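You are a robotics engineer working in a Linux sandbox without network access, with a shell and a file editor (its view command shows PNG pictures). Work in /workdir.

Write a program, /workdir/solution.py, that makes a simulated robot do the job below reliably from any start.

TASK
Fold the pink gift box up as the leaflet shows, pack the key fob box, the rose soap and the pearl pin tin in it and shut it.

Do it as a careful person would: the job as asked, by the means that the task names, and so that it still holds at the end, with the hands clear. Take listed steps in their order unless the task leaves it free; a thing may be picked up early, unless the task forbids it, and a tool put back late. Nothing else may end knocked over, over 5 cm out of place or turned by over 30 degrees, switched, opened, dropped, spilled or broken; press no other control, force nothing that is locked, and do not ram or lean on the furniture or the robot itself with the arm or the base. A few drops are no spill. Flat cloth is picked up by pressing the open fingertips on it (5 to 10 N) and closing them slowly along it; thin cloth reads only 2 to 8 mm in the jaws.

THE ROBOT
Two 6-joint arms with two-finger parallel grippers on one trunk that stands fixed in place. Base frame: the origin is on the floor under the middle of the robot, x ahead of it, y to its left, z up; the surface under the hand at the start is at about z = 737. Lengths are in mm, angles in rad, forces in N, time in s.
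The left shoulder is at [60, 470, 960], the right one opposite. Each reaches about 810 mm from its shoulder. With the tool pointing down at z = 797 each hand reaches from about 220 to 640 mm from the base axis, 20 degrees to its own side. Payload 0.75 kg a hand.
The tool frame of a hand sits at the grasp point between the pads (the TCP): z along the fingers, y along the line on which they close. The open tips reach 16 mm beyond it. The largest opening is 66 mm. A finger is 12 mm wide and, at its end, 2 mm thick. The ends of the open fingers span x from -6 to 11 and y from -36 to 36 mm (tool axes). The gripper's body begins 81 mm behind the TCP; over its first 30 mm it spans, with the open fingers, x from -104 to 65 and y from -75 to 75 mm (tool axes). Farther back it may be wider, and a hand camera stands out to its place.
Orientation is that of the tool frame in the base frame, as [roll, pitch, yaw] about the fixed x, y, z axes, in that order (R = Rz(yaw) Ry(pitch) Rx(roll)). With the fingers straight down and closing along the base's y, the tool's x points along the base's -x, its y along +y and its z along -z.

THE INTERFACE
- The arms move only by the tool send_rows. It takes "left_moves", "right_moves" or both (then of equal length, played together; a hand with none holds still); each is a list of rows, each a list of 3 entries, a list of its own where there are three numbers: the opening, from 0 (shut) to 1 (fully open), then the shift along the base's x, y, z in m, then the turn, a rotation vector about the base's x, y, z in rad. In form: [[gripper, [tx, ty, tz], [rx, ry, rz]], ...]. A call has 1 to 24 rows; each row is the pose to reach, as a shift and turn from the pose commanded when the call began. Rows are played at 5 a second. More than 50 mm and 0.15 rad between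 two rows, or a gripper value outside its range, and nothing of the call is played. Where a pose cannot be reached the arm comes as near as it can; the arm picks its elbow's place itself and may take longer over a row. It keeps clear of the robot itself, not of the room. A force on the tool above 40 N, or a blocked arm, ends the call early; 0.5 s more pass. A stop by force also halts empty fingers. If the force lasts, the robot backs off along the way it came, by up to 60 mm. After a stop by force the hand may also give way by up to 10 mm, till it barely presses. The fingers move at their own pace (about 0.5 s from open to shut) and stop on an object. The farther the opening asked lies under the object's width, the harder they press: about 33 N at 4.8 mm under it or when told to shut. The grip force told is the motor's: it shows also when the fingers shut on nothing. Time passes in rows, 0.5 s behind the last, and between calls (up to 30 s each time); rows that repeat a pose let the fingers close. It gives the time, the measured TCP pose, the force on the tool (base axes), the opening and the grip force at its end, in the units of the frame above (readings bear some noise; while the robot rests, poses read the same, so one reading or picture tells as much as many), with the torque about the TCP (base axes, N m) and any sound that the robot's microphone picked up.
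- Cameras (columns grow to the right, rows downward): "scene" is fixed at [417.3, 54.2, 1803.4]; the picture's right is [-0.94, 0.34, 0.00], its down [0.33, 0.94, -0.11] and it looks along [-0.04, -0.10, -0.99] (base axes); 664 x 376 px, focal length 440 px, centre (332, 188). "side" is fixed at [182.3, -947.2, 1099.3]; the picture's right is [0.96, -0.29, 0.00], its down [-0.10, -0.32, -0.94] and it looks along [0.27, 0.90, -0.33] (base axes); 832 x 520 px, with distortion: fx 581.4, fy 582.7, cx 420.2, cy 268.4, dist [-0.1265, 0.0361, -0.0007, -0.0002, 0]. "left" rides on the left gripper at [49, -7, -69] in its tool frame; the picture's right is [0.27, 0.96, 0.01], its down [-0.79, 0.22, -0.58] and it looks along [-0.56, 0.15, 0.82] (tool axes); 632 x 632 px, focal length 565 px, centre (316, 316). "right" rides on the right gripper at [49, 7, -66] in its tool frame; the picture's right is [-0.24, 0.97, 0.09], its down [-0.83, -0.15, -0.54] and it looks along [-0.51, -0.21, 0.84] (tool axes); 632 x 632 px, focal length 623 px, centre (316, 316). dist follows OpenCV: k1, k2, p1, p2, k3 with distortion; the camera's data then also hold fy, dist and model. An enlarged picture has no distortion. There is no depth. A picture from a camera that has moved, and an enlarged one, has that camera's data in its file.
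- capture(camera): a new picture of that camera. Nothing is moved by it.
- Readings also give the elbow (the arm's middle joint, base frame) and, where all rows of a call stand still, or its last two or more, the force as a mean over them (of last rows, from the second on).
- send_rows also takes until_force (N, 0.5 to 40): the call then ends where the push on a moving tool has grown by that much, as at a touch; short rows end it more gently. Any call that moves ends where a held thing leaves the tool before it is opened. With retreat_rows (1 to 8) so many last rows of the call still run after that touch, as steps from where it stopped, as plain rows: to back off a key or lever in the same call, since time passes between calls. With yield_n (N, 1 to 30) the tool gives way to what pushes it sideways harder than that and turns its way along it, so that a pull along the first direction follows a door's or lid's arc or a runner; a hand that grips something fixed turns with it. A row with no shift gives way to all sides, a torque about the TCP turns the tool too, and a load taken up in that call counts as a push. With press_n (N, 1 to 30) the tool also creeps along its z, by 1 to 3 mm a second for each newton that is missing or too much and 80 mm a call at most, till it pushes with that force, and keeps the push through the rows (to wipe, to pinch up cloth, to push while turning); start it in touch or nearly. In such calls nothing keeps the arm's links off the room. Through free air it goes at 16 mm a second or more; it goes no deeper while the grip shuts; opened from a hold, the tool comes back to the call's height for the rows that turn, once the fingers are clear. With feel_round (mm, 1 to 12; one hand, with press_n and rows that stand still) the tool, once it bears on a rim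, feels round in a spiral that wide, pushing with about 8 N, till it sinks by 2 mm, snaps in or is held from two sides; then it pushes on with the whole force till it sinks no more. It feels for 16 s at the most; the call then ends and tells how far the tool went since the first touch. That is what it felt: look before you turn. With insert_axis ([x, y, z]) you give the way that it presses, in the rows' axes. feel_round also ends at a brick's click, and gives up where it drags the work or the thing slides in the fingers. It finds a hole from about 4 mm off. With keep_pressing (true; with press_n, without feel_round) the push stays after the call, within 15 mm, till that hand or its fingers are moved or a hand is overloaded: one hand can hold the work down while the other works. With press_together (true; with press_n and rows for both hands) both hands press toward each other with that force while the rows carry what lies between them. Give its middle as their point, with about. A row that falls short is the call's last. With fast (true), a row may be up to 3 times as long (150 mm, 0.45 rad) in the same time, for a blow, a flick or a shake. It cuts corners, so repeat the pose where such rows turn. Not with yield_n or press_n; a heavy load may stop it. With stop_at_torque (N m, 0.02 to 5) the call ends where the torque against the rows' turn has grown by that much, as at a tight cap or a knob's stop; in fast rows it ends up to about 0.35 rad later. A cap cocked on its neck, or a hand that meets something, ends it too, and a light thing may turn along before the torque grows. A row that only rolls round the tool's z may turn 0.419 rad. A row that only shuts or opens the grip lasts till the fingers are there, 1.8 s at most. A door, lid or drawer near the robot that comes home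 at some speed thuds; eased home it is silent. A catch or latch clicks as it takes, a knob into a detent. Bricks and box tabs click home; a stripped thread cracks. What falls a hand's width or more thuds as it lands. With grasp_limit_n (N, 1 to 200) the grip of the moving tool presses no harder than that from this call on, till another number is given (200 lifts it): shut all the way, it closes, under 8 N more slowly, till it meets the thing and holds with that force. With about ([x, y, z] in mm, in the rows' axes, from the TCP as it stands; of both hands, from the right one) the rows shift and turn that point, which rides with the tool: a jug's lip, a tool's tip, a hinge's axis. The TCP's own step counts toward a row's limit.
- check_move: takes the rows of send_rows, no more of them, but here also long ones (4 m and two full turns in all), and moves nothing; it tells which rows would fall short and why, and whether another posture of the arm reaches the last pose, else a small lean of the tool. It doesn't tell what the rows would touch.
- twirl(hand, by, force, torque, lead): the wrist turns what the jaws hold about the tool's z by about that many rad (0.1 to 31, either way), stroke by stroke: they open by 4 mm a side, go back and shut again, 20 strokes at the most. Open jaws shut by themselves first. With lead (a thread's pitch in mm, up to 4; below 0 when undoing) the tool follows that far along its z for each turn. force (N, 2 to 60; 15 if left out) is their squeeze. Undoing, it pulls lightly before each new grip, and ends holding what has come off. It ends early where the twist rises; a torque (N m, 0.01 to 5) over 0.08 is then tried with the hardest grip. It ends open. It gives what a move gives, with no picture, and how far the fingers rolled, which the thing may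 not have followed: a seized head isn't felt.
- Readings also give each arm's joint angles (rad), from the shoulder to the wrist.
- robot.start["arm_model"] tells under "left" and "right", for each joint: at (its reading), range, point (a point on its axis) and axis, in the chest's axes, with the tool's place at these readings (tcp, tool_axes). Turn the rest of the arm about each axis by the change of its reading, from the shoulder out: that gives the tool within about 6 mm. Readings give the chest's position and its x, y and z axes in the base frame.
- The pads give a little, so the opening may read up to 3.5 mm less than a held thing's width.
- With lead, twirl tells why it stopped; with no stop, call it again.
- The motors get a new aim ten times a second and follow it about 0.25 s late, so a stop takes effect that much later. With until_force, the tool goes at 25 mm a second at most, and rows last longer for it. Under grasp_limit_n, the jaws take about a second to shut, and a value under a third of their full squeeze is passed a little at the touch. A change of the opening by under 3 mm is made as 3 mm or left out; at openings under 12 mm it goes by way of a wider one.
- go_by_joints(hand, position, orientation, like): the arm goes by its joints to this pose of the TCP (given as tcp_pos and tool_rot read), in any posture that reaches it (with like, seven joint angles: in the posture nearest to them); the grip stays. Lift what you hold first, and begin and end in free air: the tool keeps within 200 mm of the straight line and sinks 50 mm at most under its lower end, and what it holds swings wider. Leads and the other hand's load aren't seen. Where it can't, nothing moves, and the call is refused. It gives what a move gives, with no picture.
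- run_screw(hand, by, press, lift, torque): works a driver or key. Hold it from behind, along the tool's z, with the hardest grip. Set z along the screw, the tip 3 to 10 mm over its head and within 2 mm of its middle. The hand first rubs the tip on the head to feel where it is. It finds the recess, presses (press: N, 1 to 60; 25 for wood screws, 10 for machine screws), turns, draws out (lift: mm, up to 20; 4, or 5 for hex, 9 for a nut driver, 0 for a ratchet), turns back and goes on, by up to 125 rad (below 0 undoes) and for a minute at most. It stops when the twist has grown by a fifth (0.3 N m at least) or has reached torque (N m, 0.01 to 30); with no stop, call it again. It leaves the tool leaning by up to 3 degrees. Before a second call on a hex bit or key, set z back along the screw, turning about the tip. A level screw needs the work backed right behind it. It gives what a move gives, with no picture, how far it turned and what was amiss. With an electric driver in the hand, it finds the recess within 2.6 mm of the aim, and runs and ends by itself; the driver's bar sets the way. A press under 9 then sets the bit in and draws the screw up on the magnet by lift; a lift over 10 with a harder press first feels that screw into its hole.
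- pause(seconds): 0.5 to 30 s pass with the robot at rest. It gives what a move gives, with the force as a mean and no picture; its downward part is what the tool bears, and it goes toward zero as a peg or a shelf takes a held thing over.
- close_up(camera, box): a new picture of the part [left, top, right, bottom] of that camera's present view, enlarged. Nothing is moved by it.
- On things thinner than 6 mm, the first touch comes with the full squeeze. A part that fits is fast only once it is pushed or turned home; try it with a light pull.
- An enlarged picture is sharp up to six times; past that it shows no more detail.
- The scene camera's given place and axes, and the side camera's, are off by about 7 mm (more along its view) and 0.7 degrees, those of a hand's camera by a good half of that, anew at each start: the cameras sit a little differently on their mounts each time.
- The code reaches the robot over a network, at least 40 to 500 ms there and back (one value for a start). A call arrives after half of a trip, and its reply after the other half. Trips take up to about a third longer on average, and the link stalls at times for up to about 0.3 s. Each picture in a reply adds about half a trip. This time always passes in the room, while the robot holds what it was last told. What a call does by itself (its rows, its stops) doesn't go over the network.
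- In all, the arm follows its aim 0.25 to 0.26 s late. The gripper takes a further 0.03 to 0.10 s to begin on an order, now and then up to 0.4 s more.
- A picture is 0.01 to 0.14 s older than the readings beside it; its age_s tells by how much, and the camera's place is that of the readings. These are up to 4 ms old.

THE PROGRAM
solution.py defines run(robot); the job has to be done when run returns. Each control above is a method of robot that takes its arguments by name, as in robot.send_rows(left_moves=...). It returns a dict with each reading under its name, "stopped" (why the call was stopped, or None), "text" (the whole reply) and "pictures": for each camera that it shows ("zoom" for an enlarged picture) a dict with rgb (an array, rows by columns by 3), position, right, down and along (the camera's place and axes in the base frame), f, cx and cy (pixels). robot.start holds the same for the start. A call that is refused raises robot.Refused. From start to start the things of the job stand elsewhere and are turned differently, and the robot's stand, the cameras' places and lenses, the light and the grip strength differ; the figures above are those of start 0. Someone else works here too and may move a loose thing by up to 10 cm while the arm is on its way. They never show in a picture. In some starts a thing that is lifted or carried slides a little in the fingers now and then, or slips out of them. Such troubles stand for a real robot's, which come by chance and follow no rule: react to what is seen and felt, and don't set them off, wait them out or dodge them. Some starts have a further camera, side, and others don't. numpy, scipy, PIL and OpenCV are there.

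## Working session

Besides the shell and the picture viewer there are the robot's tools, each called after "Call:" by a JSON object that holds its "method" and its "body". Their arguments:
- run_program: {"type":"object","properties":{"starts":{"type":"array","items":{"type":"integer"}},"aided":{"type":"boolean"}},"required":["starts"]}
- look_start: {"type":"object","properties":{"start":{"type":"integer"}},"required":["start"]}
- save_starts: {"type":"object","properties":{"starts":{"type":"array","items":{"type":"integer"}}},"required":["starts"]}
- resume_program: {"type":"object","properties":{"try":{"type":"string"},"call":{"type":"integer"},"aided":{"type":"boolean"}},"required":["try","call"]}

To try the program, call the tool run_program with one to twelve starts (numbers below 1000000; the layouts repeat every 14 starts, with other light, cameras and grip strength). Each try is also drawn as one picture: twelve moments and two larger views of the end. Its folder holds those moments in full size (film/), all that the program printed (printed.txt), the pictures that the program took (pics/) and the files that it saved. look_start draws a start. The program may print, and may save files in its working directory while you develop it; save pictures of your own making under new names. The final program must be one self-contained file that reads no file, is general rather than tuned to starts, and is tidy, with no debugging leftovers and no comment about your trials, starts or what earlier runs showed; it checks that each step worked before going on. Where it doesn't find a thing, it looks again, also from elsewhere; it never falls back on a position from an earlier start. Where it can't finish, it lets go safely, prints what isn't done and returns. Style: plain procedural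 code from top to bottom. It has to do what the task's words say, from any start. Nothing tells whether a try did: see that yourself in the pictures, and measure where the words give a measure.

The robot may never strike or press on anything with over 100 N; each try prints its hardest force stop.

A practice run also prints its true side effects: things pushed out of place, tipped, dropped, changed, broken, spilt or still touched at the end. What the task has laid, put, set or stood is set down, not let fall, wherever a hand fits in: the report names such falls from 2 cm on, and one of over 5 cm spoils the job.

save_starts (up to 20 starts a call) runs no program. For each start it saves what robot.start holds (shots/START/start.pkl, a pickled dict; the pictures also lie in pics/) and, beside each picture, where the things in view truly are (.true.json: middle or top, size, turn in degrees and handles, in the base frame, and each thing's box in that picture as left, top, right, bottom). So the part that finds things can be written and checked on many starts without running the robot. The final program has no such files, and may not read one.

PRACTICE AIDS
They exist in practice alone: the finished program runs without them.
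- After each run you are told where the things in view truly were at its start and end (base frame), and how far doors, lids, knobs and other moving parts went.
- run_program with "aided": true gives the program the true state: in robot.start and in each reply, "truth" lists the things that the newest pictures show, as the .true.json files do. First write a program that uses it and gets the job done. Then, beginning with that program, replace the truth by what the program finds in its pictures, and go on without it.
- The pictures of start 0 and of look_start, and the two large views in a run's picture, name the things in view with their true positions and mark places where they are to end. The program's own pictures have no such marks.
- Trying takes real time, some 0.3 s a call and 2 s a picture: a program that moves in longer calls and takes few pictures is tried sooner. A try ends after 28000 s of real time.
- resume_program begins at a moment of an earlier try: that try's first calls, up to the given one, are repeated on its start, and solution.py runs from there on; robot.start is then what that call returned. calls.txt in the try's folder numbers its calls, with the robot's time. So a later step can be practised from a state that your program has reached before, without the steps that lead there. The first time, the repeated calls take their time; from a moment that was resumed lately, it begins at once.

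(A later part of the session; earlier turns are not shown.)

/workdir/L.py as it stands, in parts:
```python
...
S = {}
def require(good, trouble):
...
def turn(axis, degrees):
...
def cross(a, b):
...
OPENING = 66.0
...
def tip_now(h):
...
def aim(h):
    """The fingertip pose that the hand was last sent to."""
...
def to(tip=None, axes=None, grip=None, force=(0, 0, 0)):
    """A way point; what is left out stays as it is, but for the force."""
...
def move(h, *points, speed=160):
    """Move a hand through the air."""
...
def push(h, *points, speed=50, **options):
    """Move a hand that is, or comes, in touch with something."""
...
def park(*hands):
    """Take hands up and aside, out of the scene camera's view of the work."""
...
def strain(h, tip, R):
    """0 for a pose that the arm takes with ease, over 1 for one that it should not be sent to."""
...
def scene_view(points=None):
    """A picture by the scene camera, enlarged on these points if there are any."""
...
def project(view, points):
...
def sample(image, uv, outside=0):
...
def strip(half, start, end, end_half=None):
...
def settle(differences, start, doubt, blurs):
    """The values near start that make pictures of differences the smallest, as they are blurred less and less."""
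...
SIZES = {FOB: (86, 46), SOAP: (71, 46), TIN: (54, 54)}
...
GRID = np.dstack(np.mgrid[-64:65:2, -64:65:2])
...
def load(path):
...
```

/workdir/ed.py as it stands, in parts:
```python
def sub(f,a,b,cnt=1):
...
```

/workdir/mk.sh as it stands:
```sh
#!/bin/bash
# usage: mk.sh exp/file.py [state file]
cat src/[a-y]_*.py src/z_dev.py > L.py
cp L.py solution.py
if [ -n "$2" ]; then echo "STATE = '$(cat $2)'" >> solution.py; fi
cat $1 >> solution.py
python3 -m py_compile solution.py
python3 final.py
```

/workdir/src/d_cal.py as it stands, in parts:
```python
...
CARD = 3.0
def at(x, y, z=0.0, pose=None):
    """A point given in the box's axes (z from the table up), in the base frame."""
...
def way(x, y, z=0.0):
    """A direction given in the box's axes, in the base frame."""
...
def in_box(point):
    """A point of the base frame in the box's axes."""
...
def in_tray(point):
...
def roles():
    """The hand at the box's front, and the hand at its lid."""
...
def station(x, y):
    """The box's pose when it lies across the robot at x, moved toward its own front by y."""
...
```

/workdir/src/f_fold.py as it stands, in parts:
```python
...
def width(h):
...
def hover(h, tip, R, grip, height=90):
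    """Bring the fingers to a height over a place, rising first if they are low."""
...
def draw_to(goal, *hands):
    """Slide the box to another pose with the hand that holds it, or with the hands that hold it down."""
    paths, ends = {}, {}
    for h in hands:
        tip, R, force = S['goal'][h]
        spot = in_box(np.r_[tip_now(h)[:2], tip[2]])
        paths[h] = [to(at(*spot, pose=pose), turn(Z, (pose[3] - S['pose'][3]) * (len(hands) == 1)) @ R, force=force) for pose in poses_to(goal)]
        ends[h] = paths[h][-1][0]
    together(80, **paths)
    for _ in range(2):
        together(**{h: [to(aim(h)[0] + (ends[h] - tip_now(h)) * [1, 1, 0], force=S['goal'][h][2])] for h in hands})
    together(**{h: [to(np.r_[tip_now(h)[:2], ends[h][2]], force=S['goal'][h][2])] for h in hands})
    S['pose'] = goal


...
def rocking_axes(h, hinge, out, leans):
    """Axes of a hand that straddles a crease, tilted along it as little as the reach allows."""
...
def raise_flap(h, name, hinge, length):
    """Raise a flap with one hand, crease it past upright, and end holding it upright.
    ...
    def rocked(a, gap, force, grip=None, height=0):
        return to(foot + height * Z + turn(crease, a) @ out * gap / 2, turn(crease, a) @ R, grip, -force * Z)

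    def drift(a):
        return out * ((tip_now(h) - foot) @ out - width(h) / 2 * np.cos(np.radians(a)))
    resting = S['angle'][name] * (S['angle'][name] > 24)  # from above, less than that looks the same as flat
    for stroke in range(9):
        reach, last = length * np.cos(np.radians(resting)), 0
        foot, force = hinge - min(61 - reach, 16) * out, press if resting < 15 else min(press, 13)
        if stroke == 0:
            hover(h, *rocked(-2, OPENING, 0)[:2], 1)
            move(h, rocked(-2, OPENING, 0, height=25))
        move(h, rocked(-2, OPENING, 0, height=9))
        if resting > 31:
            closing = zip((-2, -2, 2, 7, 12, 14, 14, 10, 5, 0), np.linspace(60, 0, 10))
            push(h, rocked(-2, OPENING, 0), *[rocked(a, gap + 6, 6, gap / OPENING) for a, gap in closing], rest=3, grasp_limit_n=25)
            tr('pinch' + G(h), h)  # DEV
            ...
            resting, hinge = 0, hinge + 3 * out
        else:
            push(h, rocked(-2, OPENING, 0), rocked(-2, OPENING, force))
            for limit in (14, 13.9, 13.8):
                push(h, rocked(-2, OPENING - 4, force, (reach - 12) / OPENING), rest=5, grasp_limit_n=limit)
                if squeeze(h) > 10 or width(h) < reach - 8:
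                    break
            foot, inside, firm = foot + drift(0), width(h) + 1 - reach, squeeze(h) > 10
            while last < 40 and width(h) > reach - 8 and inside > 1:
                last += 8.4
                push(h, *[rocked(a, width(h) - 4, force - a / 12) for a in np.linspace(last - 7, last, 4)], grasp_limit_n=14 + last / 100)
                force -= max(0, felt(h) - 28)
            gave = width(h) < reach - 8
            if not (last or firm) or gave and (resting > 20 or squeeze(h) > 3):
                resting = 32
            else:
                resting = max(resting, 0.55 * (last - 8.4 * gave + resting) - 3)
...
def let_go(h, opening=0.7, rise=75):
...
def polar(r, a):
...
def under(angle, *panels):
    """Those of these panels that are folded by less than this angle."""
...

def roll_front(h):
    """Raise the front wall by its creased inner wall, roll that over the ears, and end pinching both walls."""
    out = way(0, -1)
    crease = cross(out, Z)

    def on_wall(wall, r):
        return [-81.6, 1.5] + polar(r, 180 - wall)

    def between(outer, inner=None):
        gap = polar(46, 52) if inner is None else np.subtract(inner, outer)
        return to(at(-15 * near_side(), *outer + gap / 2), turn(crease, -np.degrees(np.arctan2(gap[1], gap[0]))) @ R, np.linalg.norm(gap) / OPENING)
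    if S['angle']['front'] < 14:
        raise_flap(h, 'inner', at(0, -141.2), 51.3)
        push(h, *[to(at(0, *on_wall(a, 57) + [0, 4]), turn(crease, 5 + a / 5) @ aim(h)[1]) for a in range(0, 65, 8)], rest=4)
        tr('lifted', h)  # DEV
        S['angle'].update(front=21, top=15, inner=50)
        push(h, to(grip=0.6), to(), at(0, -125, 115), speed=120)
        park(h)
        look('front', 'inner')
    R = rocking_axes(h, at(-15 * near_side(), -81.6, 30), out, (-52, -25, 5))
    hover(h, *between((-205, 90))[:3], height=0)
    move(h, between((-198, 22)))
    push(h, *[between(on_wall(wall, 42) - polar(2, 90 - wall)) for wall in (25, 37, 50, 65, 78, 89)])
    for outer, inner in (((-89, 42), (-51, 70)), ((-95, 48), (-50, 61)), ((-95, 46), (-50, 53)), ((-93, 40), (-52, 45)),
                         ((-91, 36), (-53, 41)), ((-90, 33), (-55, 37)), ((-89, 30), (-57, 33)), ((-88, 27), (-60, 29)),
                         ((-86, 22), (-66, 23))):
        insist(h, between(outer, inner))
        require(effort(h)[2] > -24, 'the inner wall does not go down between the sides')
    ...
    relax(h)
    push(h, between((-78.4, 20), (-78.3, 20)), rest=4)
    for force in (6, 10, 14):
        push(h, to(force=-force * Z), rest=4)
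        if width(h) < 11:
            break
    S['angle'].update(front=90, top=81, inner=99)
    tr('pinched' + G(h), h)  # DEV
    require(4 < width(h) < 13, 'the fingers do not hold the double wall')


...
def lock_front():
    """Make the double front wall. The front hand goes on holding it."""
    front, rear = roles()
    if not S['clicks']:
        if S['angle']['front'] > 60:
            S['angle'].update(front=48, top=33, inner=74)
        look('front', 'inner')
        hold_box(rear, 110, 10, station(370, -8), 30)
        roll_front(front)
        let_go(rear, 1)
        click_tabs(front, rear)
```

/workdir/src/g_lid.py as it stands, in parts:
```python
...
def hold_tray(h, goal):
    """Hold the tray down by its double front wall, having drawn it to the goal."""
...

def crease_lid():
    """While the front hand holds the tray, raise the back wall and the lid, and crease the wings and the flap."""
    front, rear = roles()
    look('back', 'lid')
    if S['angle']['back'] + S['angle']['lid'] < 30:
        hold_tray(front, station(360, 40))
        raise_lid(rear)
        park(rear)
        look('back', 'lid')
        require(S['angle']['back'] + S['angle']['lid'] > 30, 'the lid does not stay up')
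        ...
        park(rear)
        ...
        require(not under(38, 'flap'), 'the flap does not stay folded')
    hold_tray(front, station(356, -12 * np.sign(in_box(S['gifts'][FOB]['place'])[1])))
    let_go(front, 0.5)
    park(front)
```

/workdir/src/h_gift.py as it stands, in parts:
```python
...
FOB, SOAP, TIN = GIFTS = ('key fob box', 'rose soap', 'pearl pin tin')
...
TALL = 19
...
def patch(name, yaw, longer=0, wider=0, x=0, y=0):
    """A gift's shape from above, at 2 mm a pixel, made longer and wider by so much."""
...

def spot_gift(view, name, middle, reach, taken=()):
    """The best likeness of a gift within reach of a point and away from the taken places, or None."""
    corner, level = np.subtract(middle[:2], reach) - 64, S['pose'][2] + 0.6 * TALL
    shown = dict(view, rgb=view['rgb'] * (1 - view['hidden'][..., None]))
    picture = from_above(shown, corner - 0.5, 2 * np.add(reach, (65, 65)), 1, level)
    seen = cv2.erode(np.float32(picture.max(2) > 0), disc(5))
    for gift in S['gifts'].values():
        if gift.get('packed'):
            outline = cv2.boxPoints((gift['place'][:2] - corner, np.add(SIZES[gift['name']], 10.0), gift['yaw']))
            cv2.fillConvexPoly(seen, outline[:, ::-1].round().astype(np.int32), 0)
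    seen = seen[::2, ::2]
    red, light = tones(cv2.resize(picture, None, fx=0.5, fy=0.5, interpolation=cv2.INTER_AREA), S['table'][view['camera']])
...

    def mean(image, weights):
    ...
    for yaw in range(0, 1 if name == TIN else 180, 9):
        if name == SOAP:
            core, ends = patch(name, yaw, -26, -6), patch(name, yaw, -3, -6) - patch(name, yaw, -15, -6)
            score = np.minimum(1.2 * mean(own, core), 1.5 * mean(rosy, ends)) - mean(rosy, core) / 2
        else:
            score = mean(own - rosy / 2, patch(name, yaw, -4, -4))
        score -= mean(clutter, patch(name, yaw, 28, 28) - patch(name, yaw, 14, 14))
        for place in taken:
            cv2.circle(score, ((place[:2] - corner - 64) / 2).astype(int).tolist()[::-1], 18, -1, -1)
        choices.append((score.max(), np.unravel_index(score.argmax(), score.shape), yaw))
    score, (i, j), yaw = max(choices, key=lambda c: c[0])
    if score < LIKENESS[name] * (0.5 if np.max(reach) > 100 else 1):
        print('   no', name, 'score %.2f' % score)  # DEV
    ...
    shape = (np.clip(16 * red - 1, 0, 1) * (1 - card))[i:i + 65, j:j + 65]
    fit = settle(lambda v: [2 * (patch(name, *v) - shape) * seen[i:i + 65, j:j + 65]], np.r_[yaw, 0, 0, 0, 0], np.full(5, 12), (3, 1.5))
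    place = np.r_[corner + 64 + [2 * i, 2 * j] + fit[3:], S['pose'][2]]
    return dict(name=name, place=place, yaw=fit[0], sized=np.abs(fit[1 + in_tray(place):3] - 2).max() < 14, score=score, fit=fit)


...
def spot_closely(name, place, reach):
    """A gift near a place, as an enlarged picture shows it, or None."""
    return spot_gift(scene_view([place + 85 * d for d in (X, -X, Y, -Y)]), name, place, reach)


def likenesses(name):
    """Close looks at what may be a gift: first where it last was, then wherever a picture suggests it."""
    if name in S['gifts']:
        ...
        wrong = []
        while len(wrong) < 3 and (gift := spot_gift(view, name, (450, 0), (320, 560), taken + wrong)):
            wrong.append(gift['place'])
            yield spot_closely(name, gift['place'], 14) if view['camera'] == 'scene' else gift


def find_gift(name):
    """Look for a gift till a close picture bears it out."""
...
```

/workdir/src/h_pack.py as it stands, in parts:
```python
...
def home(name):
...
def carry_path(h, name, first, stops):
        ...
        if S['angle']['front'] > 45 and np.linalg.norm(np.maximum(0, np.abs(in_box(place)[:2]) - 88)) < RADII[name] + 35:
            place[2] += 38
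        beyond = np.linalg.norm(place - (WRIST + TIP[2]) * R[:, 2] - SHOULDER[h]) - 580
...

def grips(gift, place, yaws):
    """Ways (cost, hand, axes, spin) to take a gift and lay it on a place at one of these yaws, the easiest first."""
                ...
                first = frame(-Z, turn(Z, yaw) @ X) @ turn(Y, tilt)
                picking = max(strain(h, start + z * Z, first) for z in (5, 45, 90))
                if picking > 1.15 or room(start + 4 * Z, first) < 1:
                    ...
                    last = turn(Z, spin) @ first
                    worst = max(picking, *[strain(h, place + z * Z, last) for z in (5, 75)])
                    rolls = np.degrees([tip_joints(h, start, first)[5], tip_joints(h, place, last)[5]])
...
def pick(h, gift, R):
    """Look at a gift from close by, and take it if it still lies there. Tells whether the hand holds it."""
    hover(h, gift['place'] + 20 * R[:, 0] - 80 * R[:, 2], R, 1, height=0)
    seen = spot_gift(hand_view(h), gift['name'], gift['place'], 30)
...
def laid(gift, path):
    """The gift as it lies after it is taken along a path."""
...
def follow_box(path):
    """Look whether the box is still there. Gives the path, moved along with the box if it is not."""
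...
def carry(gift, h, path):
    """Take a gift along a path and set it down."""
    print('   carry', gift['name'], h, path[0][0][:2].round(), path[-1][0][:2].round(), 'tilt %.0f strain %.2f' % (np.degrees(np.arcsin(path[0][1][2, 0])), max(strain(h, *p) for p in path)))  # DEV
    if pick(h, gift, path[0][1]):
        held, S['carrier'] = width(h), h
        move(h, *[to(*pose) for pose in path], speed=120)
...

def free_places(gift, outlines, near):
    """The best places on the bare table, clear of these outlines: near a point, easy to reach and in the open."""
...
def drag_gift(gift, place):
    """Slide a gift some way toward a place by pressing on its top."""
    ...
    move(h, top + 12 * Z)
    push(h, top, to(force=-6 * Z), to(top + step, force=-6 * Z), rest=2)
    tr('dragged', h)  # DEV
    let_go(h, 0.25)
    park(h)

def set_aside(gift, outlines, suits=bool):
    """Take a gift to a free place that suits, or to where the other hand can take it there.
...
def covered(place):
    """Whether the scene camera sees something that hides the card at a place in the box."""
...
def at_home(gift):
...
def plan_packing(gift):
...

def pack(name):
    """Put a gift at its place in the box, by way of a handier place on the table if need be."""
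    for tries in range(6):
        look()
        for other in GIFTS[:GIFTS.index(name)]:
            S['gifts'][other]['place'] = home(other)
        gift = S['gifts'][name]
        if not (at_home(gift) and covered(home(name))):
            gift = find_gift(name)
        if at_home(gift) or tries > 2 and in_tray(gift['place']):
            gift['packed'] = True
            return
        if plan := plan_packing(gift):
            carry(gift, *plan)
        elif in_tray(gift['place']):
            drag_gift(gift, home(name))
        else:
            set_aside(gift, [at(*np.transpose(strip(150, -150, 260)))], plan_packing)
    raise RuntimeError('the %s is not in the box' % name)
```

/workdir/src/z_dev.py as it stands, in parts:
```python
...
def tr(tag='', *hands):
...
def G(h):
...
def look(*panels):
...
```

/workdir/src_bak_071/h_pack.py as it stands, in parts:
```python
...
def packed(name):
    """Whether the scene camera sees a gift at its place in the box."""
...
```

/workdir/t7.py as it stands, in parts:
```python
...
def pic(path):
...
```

```bash
cd /workdir && cp -r src src_bak_088 && cat > e.py <<'E'
from ed import *
f='src/f_fold.py'
sub(f,"press if resting < 15 else min(press, 13)","press if resting < 15 or stroke > 1 else min(press, 13)")
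sub(f,"width(h) > reach - 8 and inside > 1:","width(h) > reach - 8 and inside > min(1, 5 - 2 * stroke):")
between(f,"def roll_front(h):","    def between(outer, inner=None):",'''def on_wall(angle, r):
    """The point of the front wall that lies r from its crease."""
    return [-81.6, 1.5] + polar(r, 180 - angle)


def lift_front(h):
    """Crease the inner wall and lift the front wall by it, so that a finger fits under that."""
    raise_flap(h, 'inner', at(0, -141.2), 51.3)
    push(h, *[to(at(0, *on_wall(a, 57) + [0, 4]), turn(way(-1, 0), 5 + a / 5) @ aim(h)[1]) for a in range(0, 65, 8)], rest=4)
    if in_box(tip_now(h))[1] < -115:
        push(h, aim(h)[0] + way(0, 9, -2), rest=4)
    tr('lifted', h)  # DEV
    S['angle'].update(front=21, top=15, inner=50)
    push(h, to(grip=0.6), to(), at(0, -125, 115), speed=120)
    park(h)
    look('front', 'inner')


def roll_front(h):
    """Raise the front wall, roll the inner wall over the ears, and end pinching both walls."""
    out = way(0, -1)
    crease = cross(out, Z)

''')
between(f,"    if S['angle']['front'] < 14:\n","    R = rocking_axes(h, at(-15","")
sub(f,"    require(4 < width(h) < 13, 'the fingers do not hold the double wall')","    require(6 < width(h) < 13, 'the fingers do not hold the double wall')")
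sub(f,"""        roll_front(front)
""","""        for least in (15, 15.5):
            if under(least, 'front'):
                lift_front(front)
        roll_front(front)
""")
sub(f,"for least in (15, 15.5):\n            if under(least, 'front'):","for _ in range(2):\n            if under(15.5, 'front'):")

f='src/h_gift.py'
sub(f,'''def spot_gift(view, name, middle, reach, taken=()):
    """The best likeness of a gift within reach of a point and away from the taken places, or None."""
    corner, level = np.subtract(middle[:2], reach) - 64, S['pose'][2] + 0.6 * TALL
''','''def spot_gift(view, name, middle, reach, taken=()):
    """The best likeness of a gift within reach of a point and away from the taken places, or None.

    At a point above the table, the gift is taken to rest on those that are packed."""
    corner, level, heaped = middle[:2] - reach - 64, middle[2] + 0.6 * TALL, middle[2] > S['pose'][2] + 5
''')
sub(f,"        if gift.get('packed'):","        if gift.get('packed') and not heaped:")
sub(f,'''        if name == SOAP:
            core, ends = patch(name, yaw, -26, -6), patch(name, yaw, -3, -6) - patch(name, yaw, -15, -6)
            score = np.minimum(1.2 * mean(own, core), 1.5 * mean(rosy, ends)) - mean(rosy, core) / 2
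        else:
            score = mean(own - rosy / 2, patch(name, yaw, -4, -4))
''','''        score = mean(own - rosy / 2, patch(name, yaw, -4, -4))
        if name == SOAP:  # face up it has rosy ends; face down it is plain, much like the tin
            core, ends = patch(name, yaw, -26, -6), patch(name, yaw, -3, -6) - patch(name, yaw, -15, -6)
            face_up = np.minimum(1.2 * mean(own, core), 1.5 * mean(rosy, ends)) - mean(rosy, core) / 2
            score = np.maximum(face_up, score - 0.4) if TIN in S['gifts'] else face_up
''')
sub(f,'''    fit = settle(lambda v: [2 * (patch(name, *v) - shape) * seen[i:i + 65, j:j + 65]], np.r_[yaw, 0, 0, 0, 0], np.full(5, 12), (3, 1.5))
    place = np.r_[corner + 64 + [2 * i, 2 * j] + fit[3:], S['pose'][2]]
''','''    fit = np.r_[yaw, 0, 0, 0, 0]
    if not heaped:
        fit = settle(lambda v: [2 * (patch(name, *v) - shape) * seen[i:i + 65, j:j + 65]], fit, np.full(5, 12), (3, 1.5))
    place = np.r_[corner + 64 + [2 * i, 2 * j] + fit[3:], middle[2]]
''')
sub(f,'''first where it last was, then wherever a picture suggests it."""''','''where it last was, wherever a picture suggests it, and on top of the packed ones."""''')
sub(f,"spot_gift(view, name, (450, 0), (320, 560), taken + wrong)","spot_gift(view, name, np.r_[450, 0, S['pose'][2]], (320, 560), taken + wrong)")
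sub(f,'''if view['camera'] == 'scene' else gift
''','''if view['camera'] == 'scene' else gift
    if any(gift.get('packed') for gift in S['gifts'].values()):
        yield spot_closely(name, at(0, 0, 0.6 * TALL), 56)
''')
sub(f,"scene_view([place + 85 * d for d","scene_view([place + (71 + reach) * d for d")

f='src/h_pack.py'
sub(f,"            place[2] += 38","            place[2] += 44")
sub(f,'''def grips(gift, place, yaws):''','''def viewpoint(gift, R):
    """Where the fingertips are while the hand's camera looks at a gift."""
    return np.r_[(gift['place'] + 20 * R[:, 0] - 80 * R[:, 2])[:2], S['pose'][2] + 90]


def grips(gift, place, yaws):''')
sub(f,"picking = max(strain(h, start + z * Z, first) for z in (5, 45, 90))","picking = max(strain(h, tip, first) for tip in (start + 5 * Z, start + 45 * Z, viewpoint(gift, first)))")
sub(f,"for z in (5, 75)])","for z in (5, 80)])")
sub(f,"hover(h, gift['place'] + 20 * R[:, 0] - 80 * R[:, 2], R, 1, height=0)","hover(h, viewpoint(gift, R), R, 1, height=0)")
sub(f,'''    """Take a gift along a path and set it down."""
''','''    """Take a gift along a path and set it down. Tells whether it has stayed in the fingers till then."""
''')
between(f,"    if pick(h, gift, path[0][1]):\n","def free_places",'''    if not pick(h, gift, path[0][1]):
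        let_go(h, 1, 40)
        park(h)
        return False
    held, S['carrier'] = width(h), h
    move(h, *[to(*pose) for pose in path], speed=120)
    if in_tray(path[-1][0]) and S['clicks']:
        path = follow_box(path)
    place, R = path[-1]
    if width(h) > held - 5:
        gift.update(laid(gift, path))
        move(h, to(place, R), gift['place'] + 32 * Z, speed=80)
    if kept := width(h) > held - 5:
        push(h, gift['place'] + (3 + 5 * abs(R[2, 0]) + CARD * in_tray(place)) * Z, to(force=-2 * Z), speed=30)
    tr('down' + G(h), h)  # DEV
    S['carrier'] = None
    push(h, to(grip=min(1, (held + 9) / OPENING)), to(), to(), place, speed=100, grasp_limit_n=200)
    move(h, *[to(tip + 10 * Z, R) for tip, R in path[::-1]])
    park(h)
    return kept


''')
between(f,"def pack(name):","    raise RuntimeError('the %s is not in the box'",'''def pack(name):
    """Put a gift at its place in the box, by way of a handier place on the table if need be."""
    set_down = False
    for tries in range(6):
        look()
        if np.linalg.norm((S['pose'] - station(356, 0)) * [1, 0.5, 0, 2]) > 32:
            place_tray()
        for other in GIFTS[:GIFTS.index(name)]:
            S['gifts'][other]['place'] = at(*S['gifts'][other]['packed'])
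        gift = S['gifts'][name]
        if not (set_down and at_home(gift) and covered(home(name))):
            gift = find_gift(name)
        if set_down and at_home(gift) or tries > 2 and in_tray(gift['place']):
            gift['packed'] = tuple(in_box(gift['place']))
            return
        if plan := plan_packing(gift):
            set_down = carry(gift, *plan)
        elif in_tray(gift['place']):
            drag_gift(gift, home(name))
        else:
            set_aside(gift, [at(*np.transpose(strip(150, -150, 260)))], plan_packing)
''')
sub(f,'''to(top + step, force=-6 * Z), rest=2)
''','''to(top + step, force=-6 * Z), rest=2)
    push(h, to(top + step + np.clip(top + step - tip_now(h), -15, 15) * [1, 1, 0], force=-6 * Z), rest=2)
    push(h, tip_now(h))
''')

f='src/g_lid.py'
sub(f,'''    hold_tray(front, station(356, -12 * np.sign(in_box(S['gifts'][FOB]['place'])[1])))
    let_go(front, 0.5)
    park(front)
''','''    place_tray()
''')
sub(f,'''def crease_lid():''','''def place_tray():
    """Draw the tray to where it is packed and shut."""
    h = roles()[0]
    hold_tray(h, station(356, -12 * np.sign(in_box(S['gifts'][TIN]['place'])[1])))
    let_go(h, 0.5)
    park(h)


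def crease_lid():''')
E
cat ed.py; python3 e.py; sed -n 14,47p src/d_cal.py; ./mk.sh exp/m1.py; sed -n '/^def on_wall/,/^    hover/p' src/f_fold.py; ls runs/087_start25/*.state; sed -n 52,76p src/z_dev.py
```

```text
def sub(f,a,b,cnt=1):
    s=open(f).read(); assert a in s,(f,a); open(f,'w').write(s.replace(a,b,cnt))
def between(f,a,b,new):
    s=open(f).read(); i=s.index(a); j=s.index(b,i) if b else len(s); open(f,'w').write(s[:i]+new+s[j:])
def at(x, y, z=0.0, pose=None):
    """A point given in the box's axes (z from the table up), in the base frame."""
    pose = S['pose'] if pose is None else pose
    return pose[:3] + np.stack(np.broadcast_arrays(x, y, z), -1) @ turn(Z, pose[3]).T


def way(x, y, z=0.0):
    """A direction given in the box's axes, in the base frame."""
    return turn(Z, S['pose'][3]) @ [x, y, z]


def in_box(point):
    """A point of the base frame in the box's axes."""
    return (point - S['pose'][:3]) @ turn(Z, S['pose'][3])


def in_tray(point):
    return np.abs(in_box(point)[:2]).max() < 85


def near_side():
    """Sign of the box's x on the side toward the robot."""
    return 1 if way(1, 0)[0] < 0 else -1


def roles():
    """The hand at the box's front, and the hand at its lid."""
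    return HANDS[::near_side()]


def station(x, y):
    """The box's pose when it lies across the robot at x, moved toward its own front by y."""
    return np.array([x, y * near_side(), S['pose'][2], 180 * np.round(S['pose'][3] / 180)])

def on_wall(angle, r):
    """The point of the front wall that lies r from its crease."""
    return [-81.6, 1.5] + polar(r, 180 - angle)


def lift_front(h):
    """Crease the inner wall and lift the front wall by it, so that a finger fits under that."""
    raise_flap(h, 'inner', at(0, -141.2), 51.3)
    push(h, *[to(at(0, *on_wall(a, 57) + [0, 4]), turn(way(-1, 0), 5 + a / 5) @ aim(h)[1]) for a in range(0, 65, 8)], rest=4)
    if in_box(tip_now(h))[1] < -115:
        push(h, aim(h)[0] + way(0, 9, -2), rest=4)
    tr('lifted', h)  # DEV
    S['angle'].update(front=21, top=15, inner=50)
    push(h, to(grip=0.6), to(), at(0, -125, 115), speed=120)
    park(h)
    look('front', 'inner')


def roll_front(h):
    """Raise the front wall, roll the inner wall over the ears, and end pinching both walls."""
    out = way(0, -1)
    crease = cross(out, Z)

    def between(outer, inner=None):
        gap = polar(46, 52) if inner is None else np.subtract(inner, outer)
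        return to(at(-15 * near_side(), *outer + gap / 2), turn(crease, -np.degrees(np.arctan2(gap[1], gap[0]))) @ R, np.linalg.norm(gap) / OPENING)
    R = rocking_axes(h, at(-15 * near_side(), -81.6, 30), out, (-52, -25, 5))
    hover(h, *between((-205, 90))[:3], height=0)
runs/087_start25/cal.state
runs/087_start25/ears.state
runs/087_start25/fob.state
runs/087_start25/front.state
runs/087_start25/lid.state
runs/087_start25/lifted.state
runs/087_start25/sides.state
runs/087_start25/slid.state
runs/087_start25/soap.state
def save(name):
    d = {k: v for k, v in S.items() if k not in ('robot', 'reply')}
    d['T'] = T; d['n'] = S['robot'].n
    d['reply'] = {k: v for k, v in S['reply'].items() if k != 'pictures'}
    open(name + '.state', 'w').write(base64.b64encode(zlib.compress(pickle.dumps(d))).decode())
    print('SAVED', name, 'call', d['n'])


def restore(robot):
    d = pickle.loads(zlib.decompress(base64.b64decode(STATE)))
    T.update(d.pop('T')); S.update(d); S['robot'] = Spy(robot, d['n'])
    S.setdefault('rest', dict(S['aim']))
    S.setdefault('carrier', None)
    S.setdefault('free bias', dict(S['bias']))
    S.setdefault('goal', {h: tip_pose(h, S['aim'][h]) + (np.zeros(3),) for h in HANDS})


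def dev_begin(robot):
    robot = Spy(robot)
    begin(robot)
    w = view_of(robot.start, 'scene'); w['rgb'] = np.zeros(w['rgb'].shape, np.uint8); S['whole'] = w
    if 'side' in robot.start['pictures']:
        w = view_of(robot.start, 'side'); w['rgb'] = None; w['hidden'] = None; S['sidecam'] = w
    return robot
```

```bash
cd /workdir && python3 - <<'E'
from ed import *
sub('src/g_lid.py',"S['gifts'][TIN]['place']","S['gifts'][FOB]['place']")
E
cat t8.py | head -40; ./mk.sh exp/f1m.py
```

```text
from t7 import *
import glob,L,io,contextlib
for run in sys.argv[1:]:
    s=run
    for k,(n,st) in enumerate(zip(GIFTS,'fob soap tin'.split())):
        load('runs/%s/%s.state'%(run,st))
        calls=[l.split() for l in open('runs/%s/calls.txt'%run)]; nz=sum(c[-1]=='close_up' for c in calls if c[0].isdigit() and int(c[0])<=S['n'])
        v=pic(sorted(glob.glob('runs/%s/pics/*_zoom.png'%run))[nz-1])
        for m in GIFTS[:k]: S['gifts'][m].update(packed=True,yaw=S['pose'][3]+PLACES[m][2])
        with contextlib.redirect_stdout(io.StringIO()) as o: g=spot_gift(v,n,S['pose'],70)
        s+=' | '+(o.getvalue().strip() if not g else '%.2f %s %s y%.0f'%(g['score'],(in_box(g['place'])[:2]-np.multiply(PLACES[n][:2],[near_side(),1])).round(),g['fit'][1:3].round(),g['yaw']))
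    print(s)
```

```bash
cd /workdir && cat > t10.py <<'E'
from t7 import *
import glob,L,io,contextlib
ims=[]
for run,st,n in (('087_start25','soap',TIN),('087_start27','fob',SOAP),('087_start28','soap',TIN)):
    load('runs/%s/%s.state'%(run,st))
    fs=sorted(glob.glob('runs/%s/pics/*_zoom.png'%run))
    v=pic(fs[-1]); im=cv2.imread(fs[-1])
    for mid,reach,c in ((np.r_[450,0,S['pose'][2]],(320,560),(0,255,0)),(at(0,0,0.6*TALL),56,(255,0,0))):
        g=spot_gift(v,n,mid,reach)
        print(run,n,g and (round(float(g['score']),2),in_box(g['place']).round(),g['fit'].round(),g['sized']))
        if g:
            pts=cv2.boxPoints((g['place'][:2],np.add(SIZES[n],0.),float(g['yaw'])))
            cv2.polylines(im,[project(v,np.c_[pts,np.full(4,g['place'][2]+TALL)]).astype(np.int32)],True,c,1)
    u=project(v,at(0,0)).astype(int); ims.append(cv2.resize(im[max(0,u[1]-110):,max(0,u[0]-150):][:220,:260],(520,440)))
cv2.imwrite('v/a.png',np.hstack(ims))
E
python3 t10.py; python3 t8.py 084_start15 084_start16 084_start19
```

```text
087_start25 pearl pin tin (0.38, array([15., 39.,  0.]), array([ 8., -2., 14.,  2.,  4.]), np.True_)
   no pearl pin tin score 0.34
087_start25 pearl pin tin None
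087_start27 rose soap (0.46, array([  31., -275.,    0.]), array([  1., -33.,  11.,   5.,  -4.]), np.False_)
   no rose soap score -0.19
087_start27 rose soap None
087_start28 pearl pin tin (0.5, array([-326.,   -9.,    0.]), array([-19.,  34.,  78.,  20.,  -2.]), np.False_)
   no pearl pin tin score 0.04
087_start28 pearl pin tin None
084_start15 | 0.71 [ 1. -1.] [4. 3.] y89 | 0.99 [ 1. -1.] [-16.   2.] y-3 | 0.91 [ 1. -6.] [-1. -1.] y0
084_start16 | 0.74 [ 1. -5.] [-3.  2.] y89 | 0.80 [ 3. -1.] [-6.  2.] y-1 | 0.68 [-0. -4.] [-2. -1.] y-0
084_start19 | 0.73 [-1.  1.] [3. 2.] y90 | 1.01 [ 5. -2.] [-7.  5.] y1 | 0.82 [-2. -7.] [1. 3.] y-0
```

View /workdir/v/a.png

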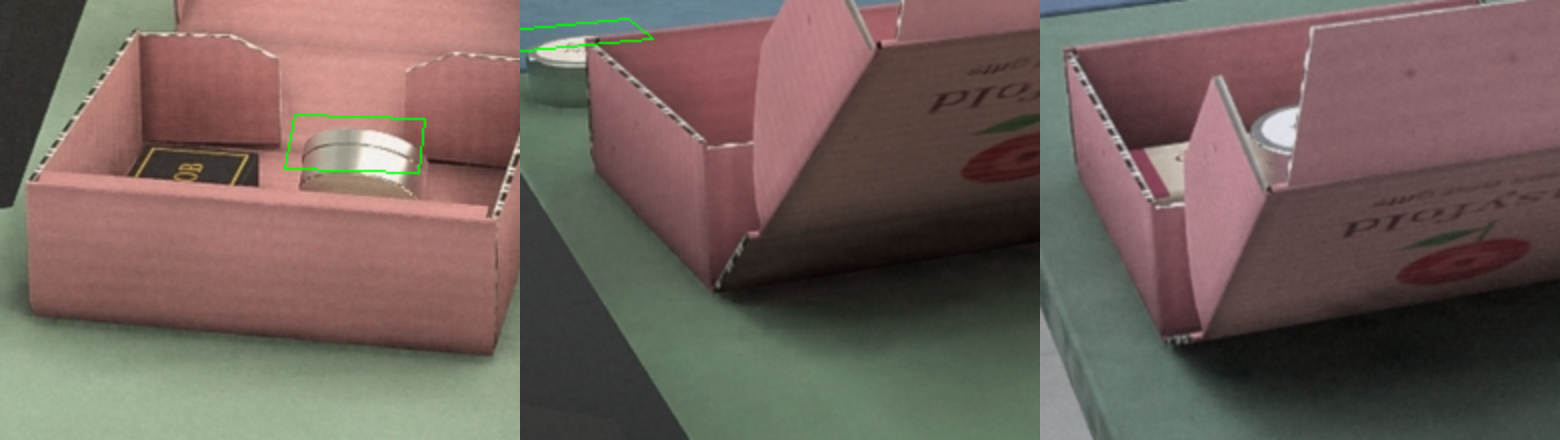

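```bash
cd /workdir && sed -i 's/fs\[-1\]/fs[-2]/g' t10.py && python3 t10.py
```

```text
087_start25 pearl pin tin (0.42, array([-329.,   74.,    0.]), array([-1., -1.,  3.,  8., -5.]), np.True_)
087_start25 pearl pin tin (0.61, array([ 40., -28.,  11.]), array([0, 0, 0, 0, 0]), np.True_)
087_start27 rose soap (0.59, array([ -15., -138.,    0.]), array([ 2.,  1.,  1., -1., -1.]), np.True_)
   no rose soap score -0.00
087_start27 rose soap None
087_start28 pearl pin tin (0.38, array([166., 419.,   0.]), array([ -1.,  50.,  49., -17.,  21.]), np.False_)
087_start28 pearl pin tin (0.58, array([ 39., -23.,  11.]), array([0, 0, 0, 0, 0]), np.True_)
```

View /workdir/v/a.png

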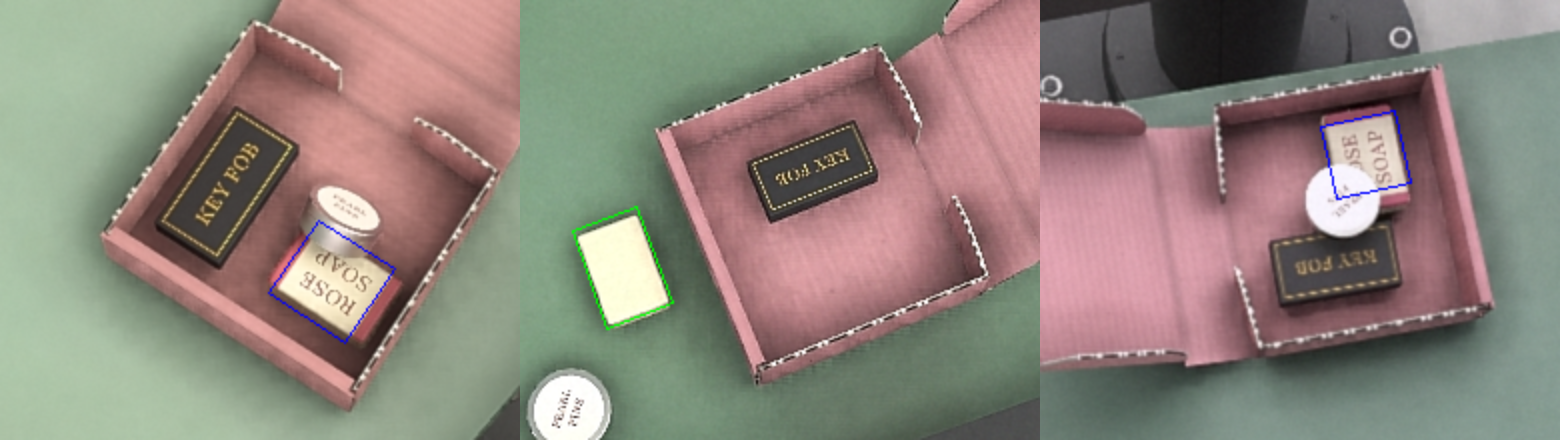

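```bash
cd /workdir && python3 - <<'E'
from ed import *
f='src/h_gift.py'
sub(f,"if gift.get('packed') and not heaped:","if gift.get('packed') and not (heaped and gift['name'] == FOB):")
sub(f,"astype(np.int32), 0)\n    seen","astype(np.int32), 0.4 * heaped)\n    seen")
E
./mk.sh exp/f1m.py; python3 t10.py
```

```text
087_start25 pearl pin tin (0.42, array([-329.,   74.,    0.]), array([-1., -1.,  3.,  8., -5.]), np.True_)
   no pearl pin tin score 0.21
087_start25 pearl pin tin None
087_start27 rose soap (0.59, array([ -15., -138.,    0.]), array([ 2.,  1.,  1., -1., -1.]), np.True_)
   no rose soap score -0.00
087_start27 rose soap None
087_start28 pearl pin tin (0.38, array([166., 419.,   0.]), array([ -1.,  50.,  49., -17.,  21.]), np.False_)
   no pearl pin tin score 0.39
087_start28 pearl pin tin None
```

View /workdir/v/a.png

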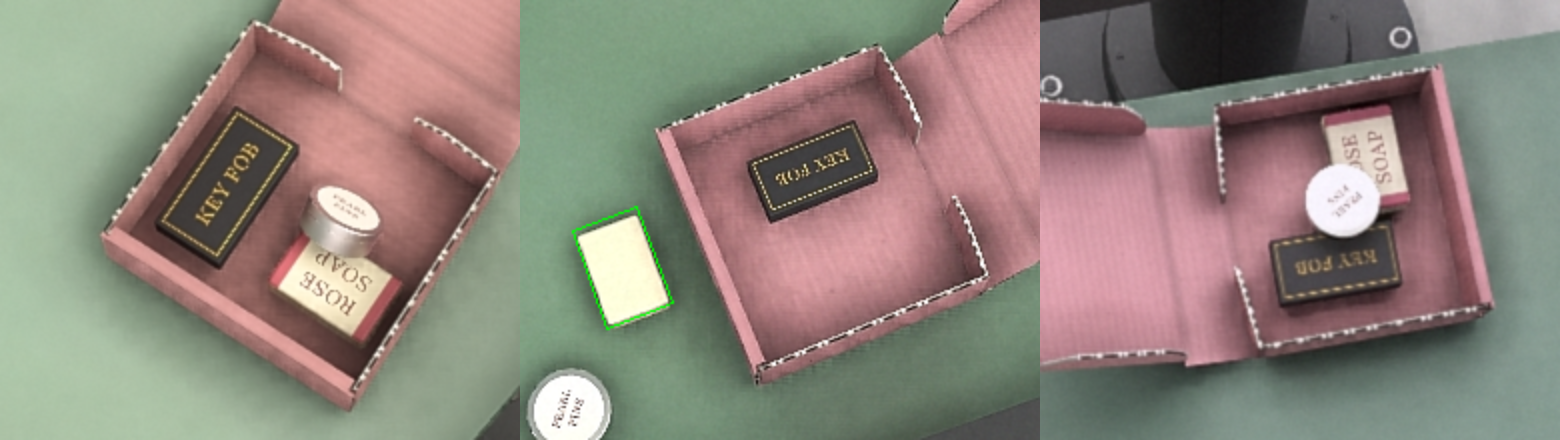

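```bash
cd /workdir && cat > t11.py <<'E'
from t7 import *
import glob,L,os
for d in sorted(glob.glob('runs/0[78]*/tin.state')):
    run=d.split('/')[1]
    load(d)
    calls=[l.split() for l in open('runs/%s/calls.txt'%run)]; nz=sum(c[-1]=='close_up' for c in calls if c[0].isdigit() and int(c[0])<=S['n'])
    fs=sorted(glob.glob('runs/%s/pics/*_zoom.png'%run))
    if nz>len(fs): continue
    v=pic(fs[nz-1]); s=run
    for n in (SOAP,TIN):
        c=sample(v['rgb'],project(v,home(n)+GRID@[X,Y]/5+TALL*Z)).reshape(-1,3); c=np.percentile(c,75,axis=0)
        r=np.log((c+8)/(S['table']['scene']+8)); s+=' | %s yel %.2f abs %.2f'%(c.round(),r[1]-r[2],np.log(c[1]/c[2]))
    print(s)
E
python3 t11.py | tail -22
```

```text
072_start5 | [221. 235. 222.] yel -0.11 abs 0.05 | [237. 254. 255.] yel -0.17 abs -0.00
073_start10 | [254. 236. 210.] yel -0.02 abs 0.12 | [255. 244. 237.] yel -0.11 abs 0.03
082_start0 | [246. 254. 254.] yel -0.07 abs -0.00 | [238. 248. 255.] yel -0.10 abs -0.03
082_start12 | [254. 254. 243.] yel -0.08 abs 0.04 | [254. 255. 255.] yel -0.12 abs 0.00
082_start3 | [220. 223. 195.] yel -0.05 abs 0.14 | [235. 243. 226.] yel -0.11 abs 0.07
082_start7 | [245. 238. 227.] yel -0.06 abs 0.05 | [248. 247. 254.] yel -0.13 abs -0.03
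082_start8 | [254. 254. 254.] yel -0.01 abs -0.00 | [255. 255. 255.] yel -0.01 abs -0.00
082_start9 | [241. 226. 209.] yel -0.07 abs 0.08 | [232. 223. 221.] yel -0.14 abs 0.01
084_start15 | [239. 237. 211.] yel 0.02 abs 0.12 | [254. 255. 255.] yel -0.09 abs 0.00
084_start16 | [224. 226. 192.] yel 0.02 abs 0.16 | [230. 239. 219.] yel -0.05 abs 0.09
084_start19 | [236. 219. 202.] yel 0.03 abs 0.08 | [246. 234. 231.] yel -0.03 abs 0.01
084_start20 | [254. 254. 254.] yel -0.04 abs 0.00 | [254. 251. 255.] yel -0.05 abs -0.02
084_start24 | [247. 233. 215.] yel -0.05 abs 0.08 | [255. 253. 250.] yel -0.12 abs 0.01
084_start32 | [255. 251. 241.] yel -0.01 abs 0.04 | [254. 246. 252.] yel -0.07 abs -0.02
```

```bash
cd /workdir && python3 - <<'E'
from ed import *
f='src/h_gift.py'
sub(f,"astype(np.int32), 0.4 * heaped)\n    seen","astype(np.int32), 0)\n    seen")
sub(f,"np.add(SIZES[gift['name']], 10.0)","np.add(SIZES[gift['name']], 10.0 - 6 * heaped)")
sub(f,"(0.5 if np.max(reach) > 100 else 1)","(0.4 if heaped else 0.5 if np.max(reach) > 100 else 1)")
E
./mk.sh exp/f1m.py; python3 t10.py
```

```text
087_start25 pearl pin tin (0.42, array([-329.,   74.,    0.]), array([-1., -1.,  3.,  8., -5.]), np.True_)
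087_start25 pearl pin tin (0.3, array([22.,  4., 11.]), array([0, 0, 0, 0, 0]), np.True_)
087_start27 rose soap (0.59, array([ -15., -138.,    0.]), array([ 2.,  1.,  1., -1., -1.]), np.True_)
   no rose soap score -0.00
087_start27 rose soap None
087_start28 pearl pin tin (0.38, array([166., 419.,   0.]), array([ -1.,  50.,  49., -17.,  21.]), np.False_)
087_start28 pearl pin tin (0.38, array([10.,  2., 11.]), array([0, 0, 0, 0, 0]), np.True_)
```

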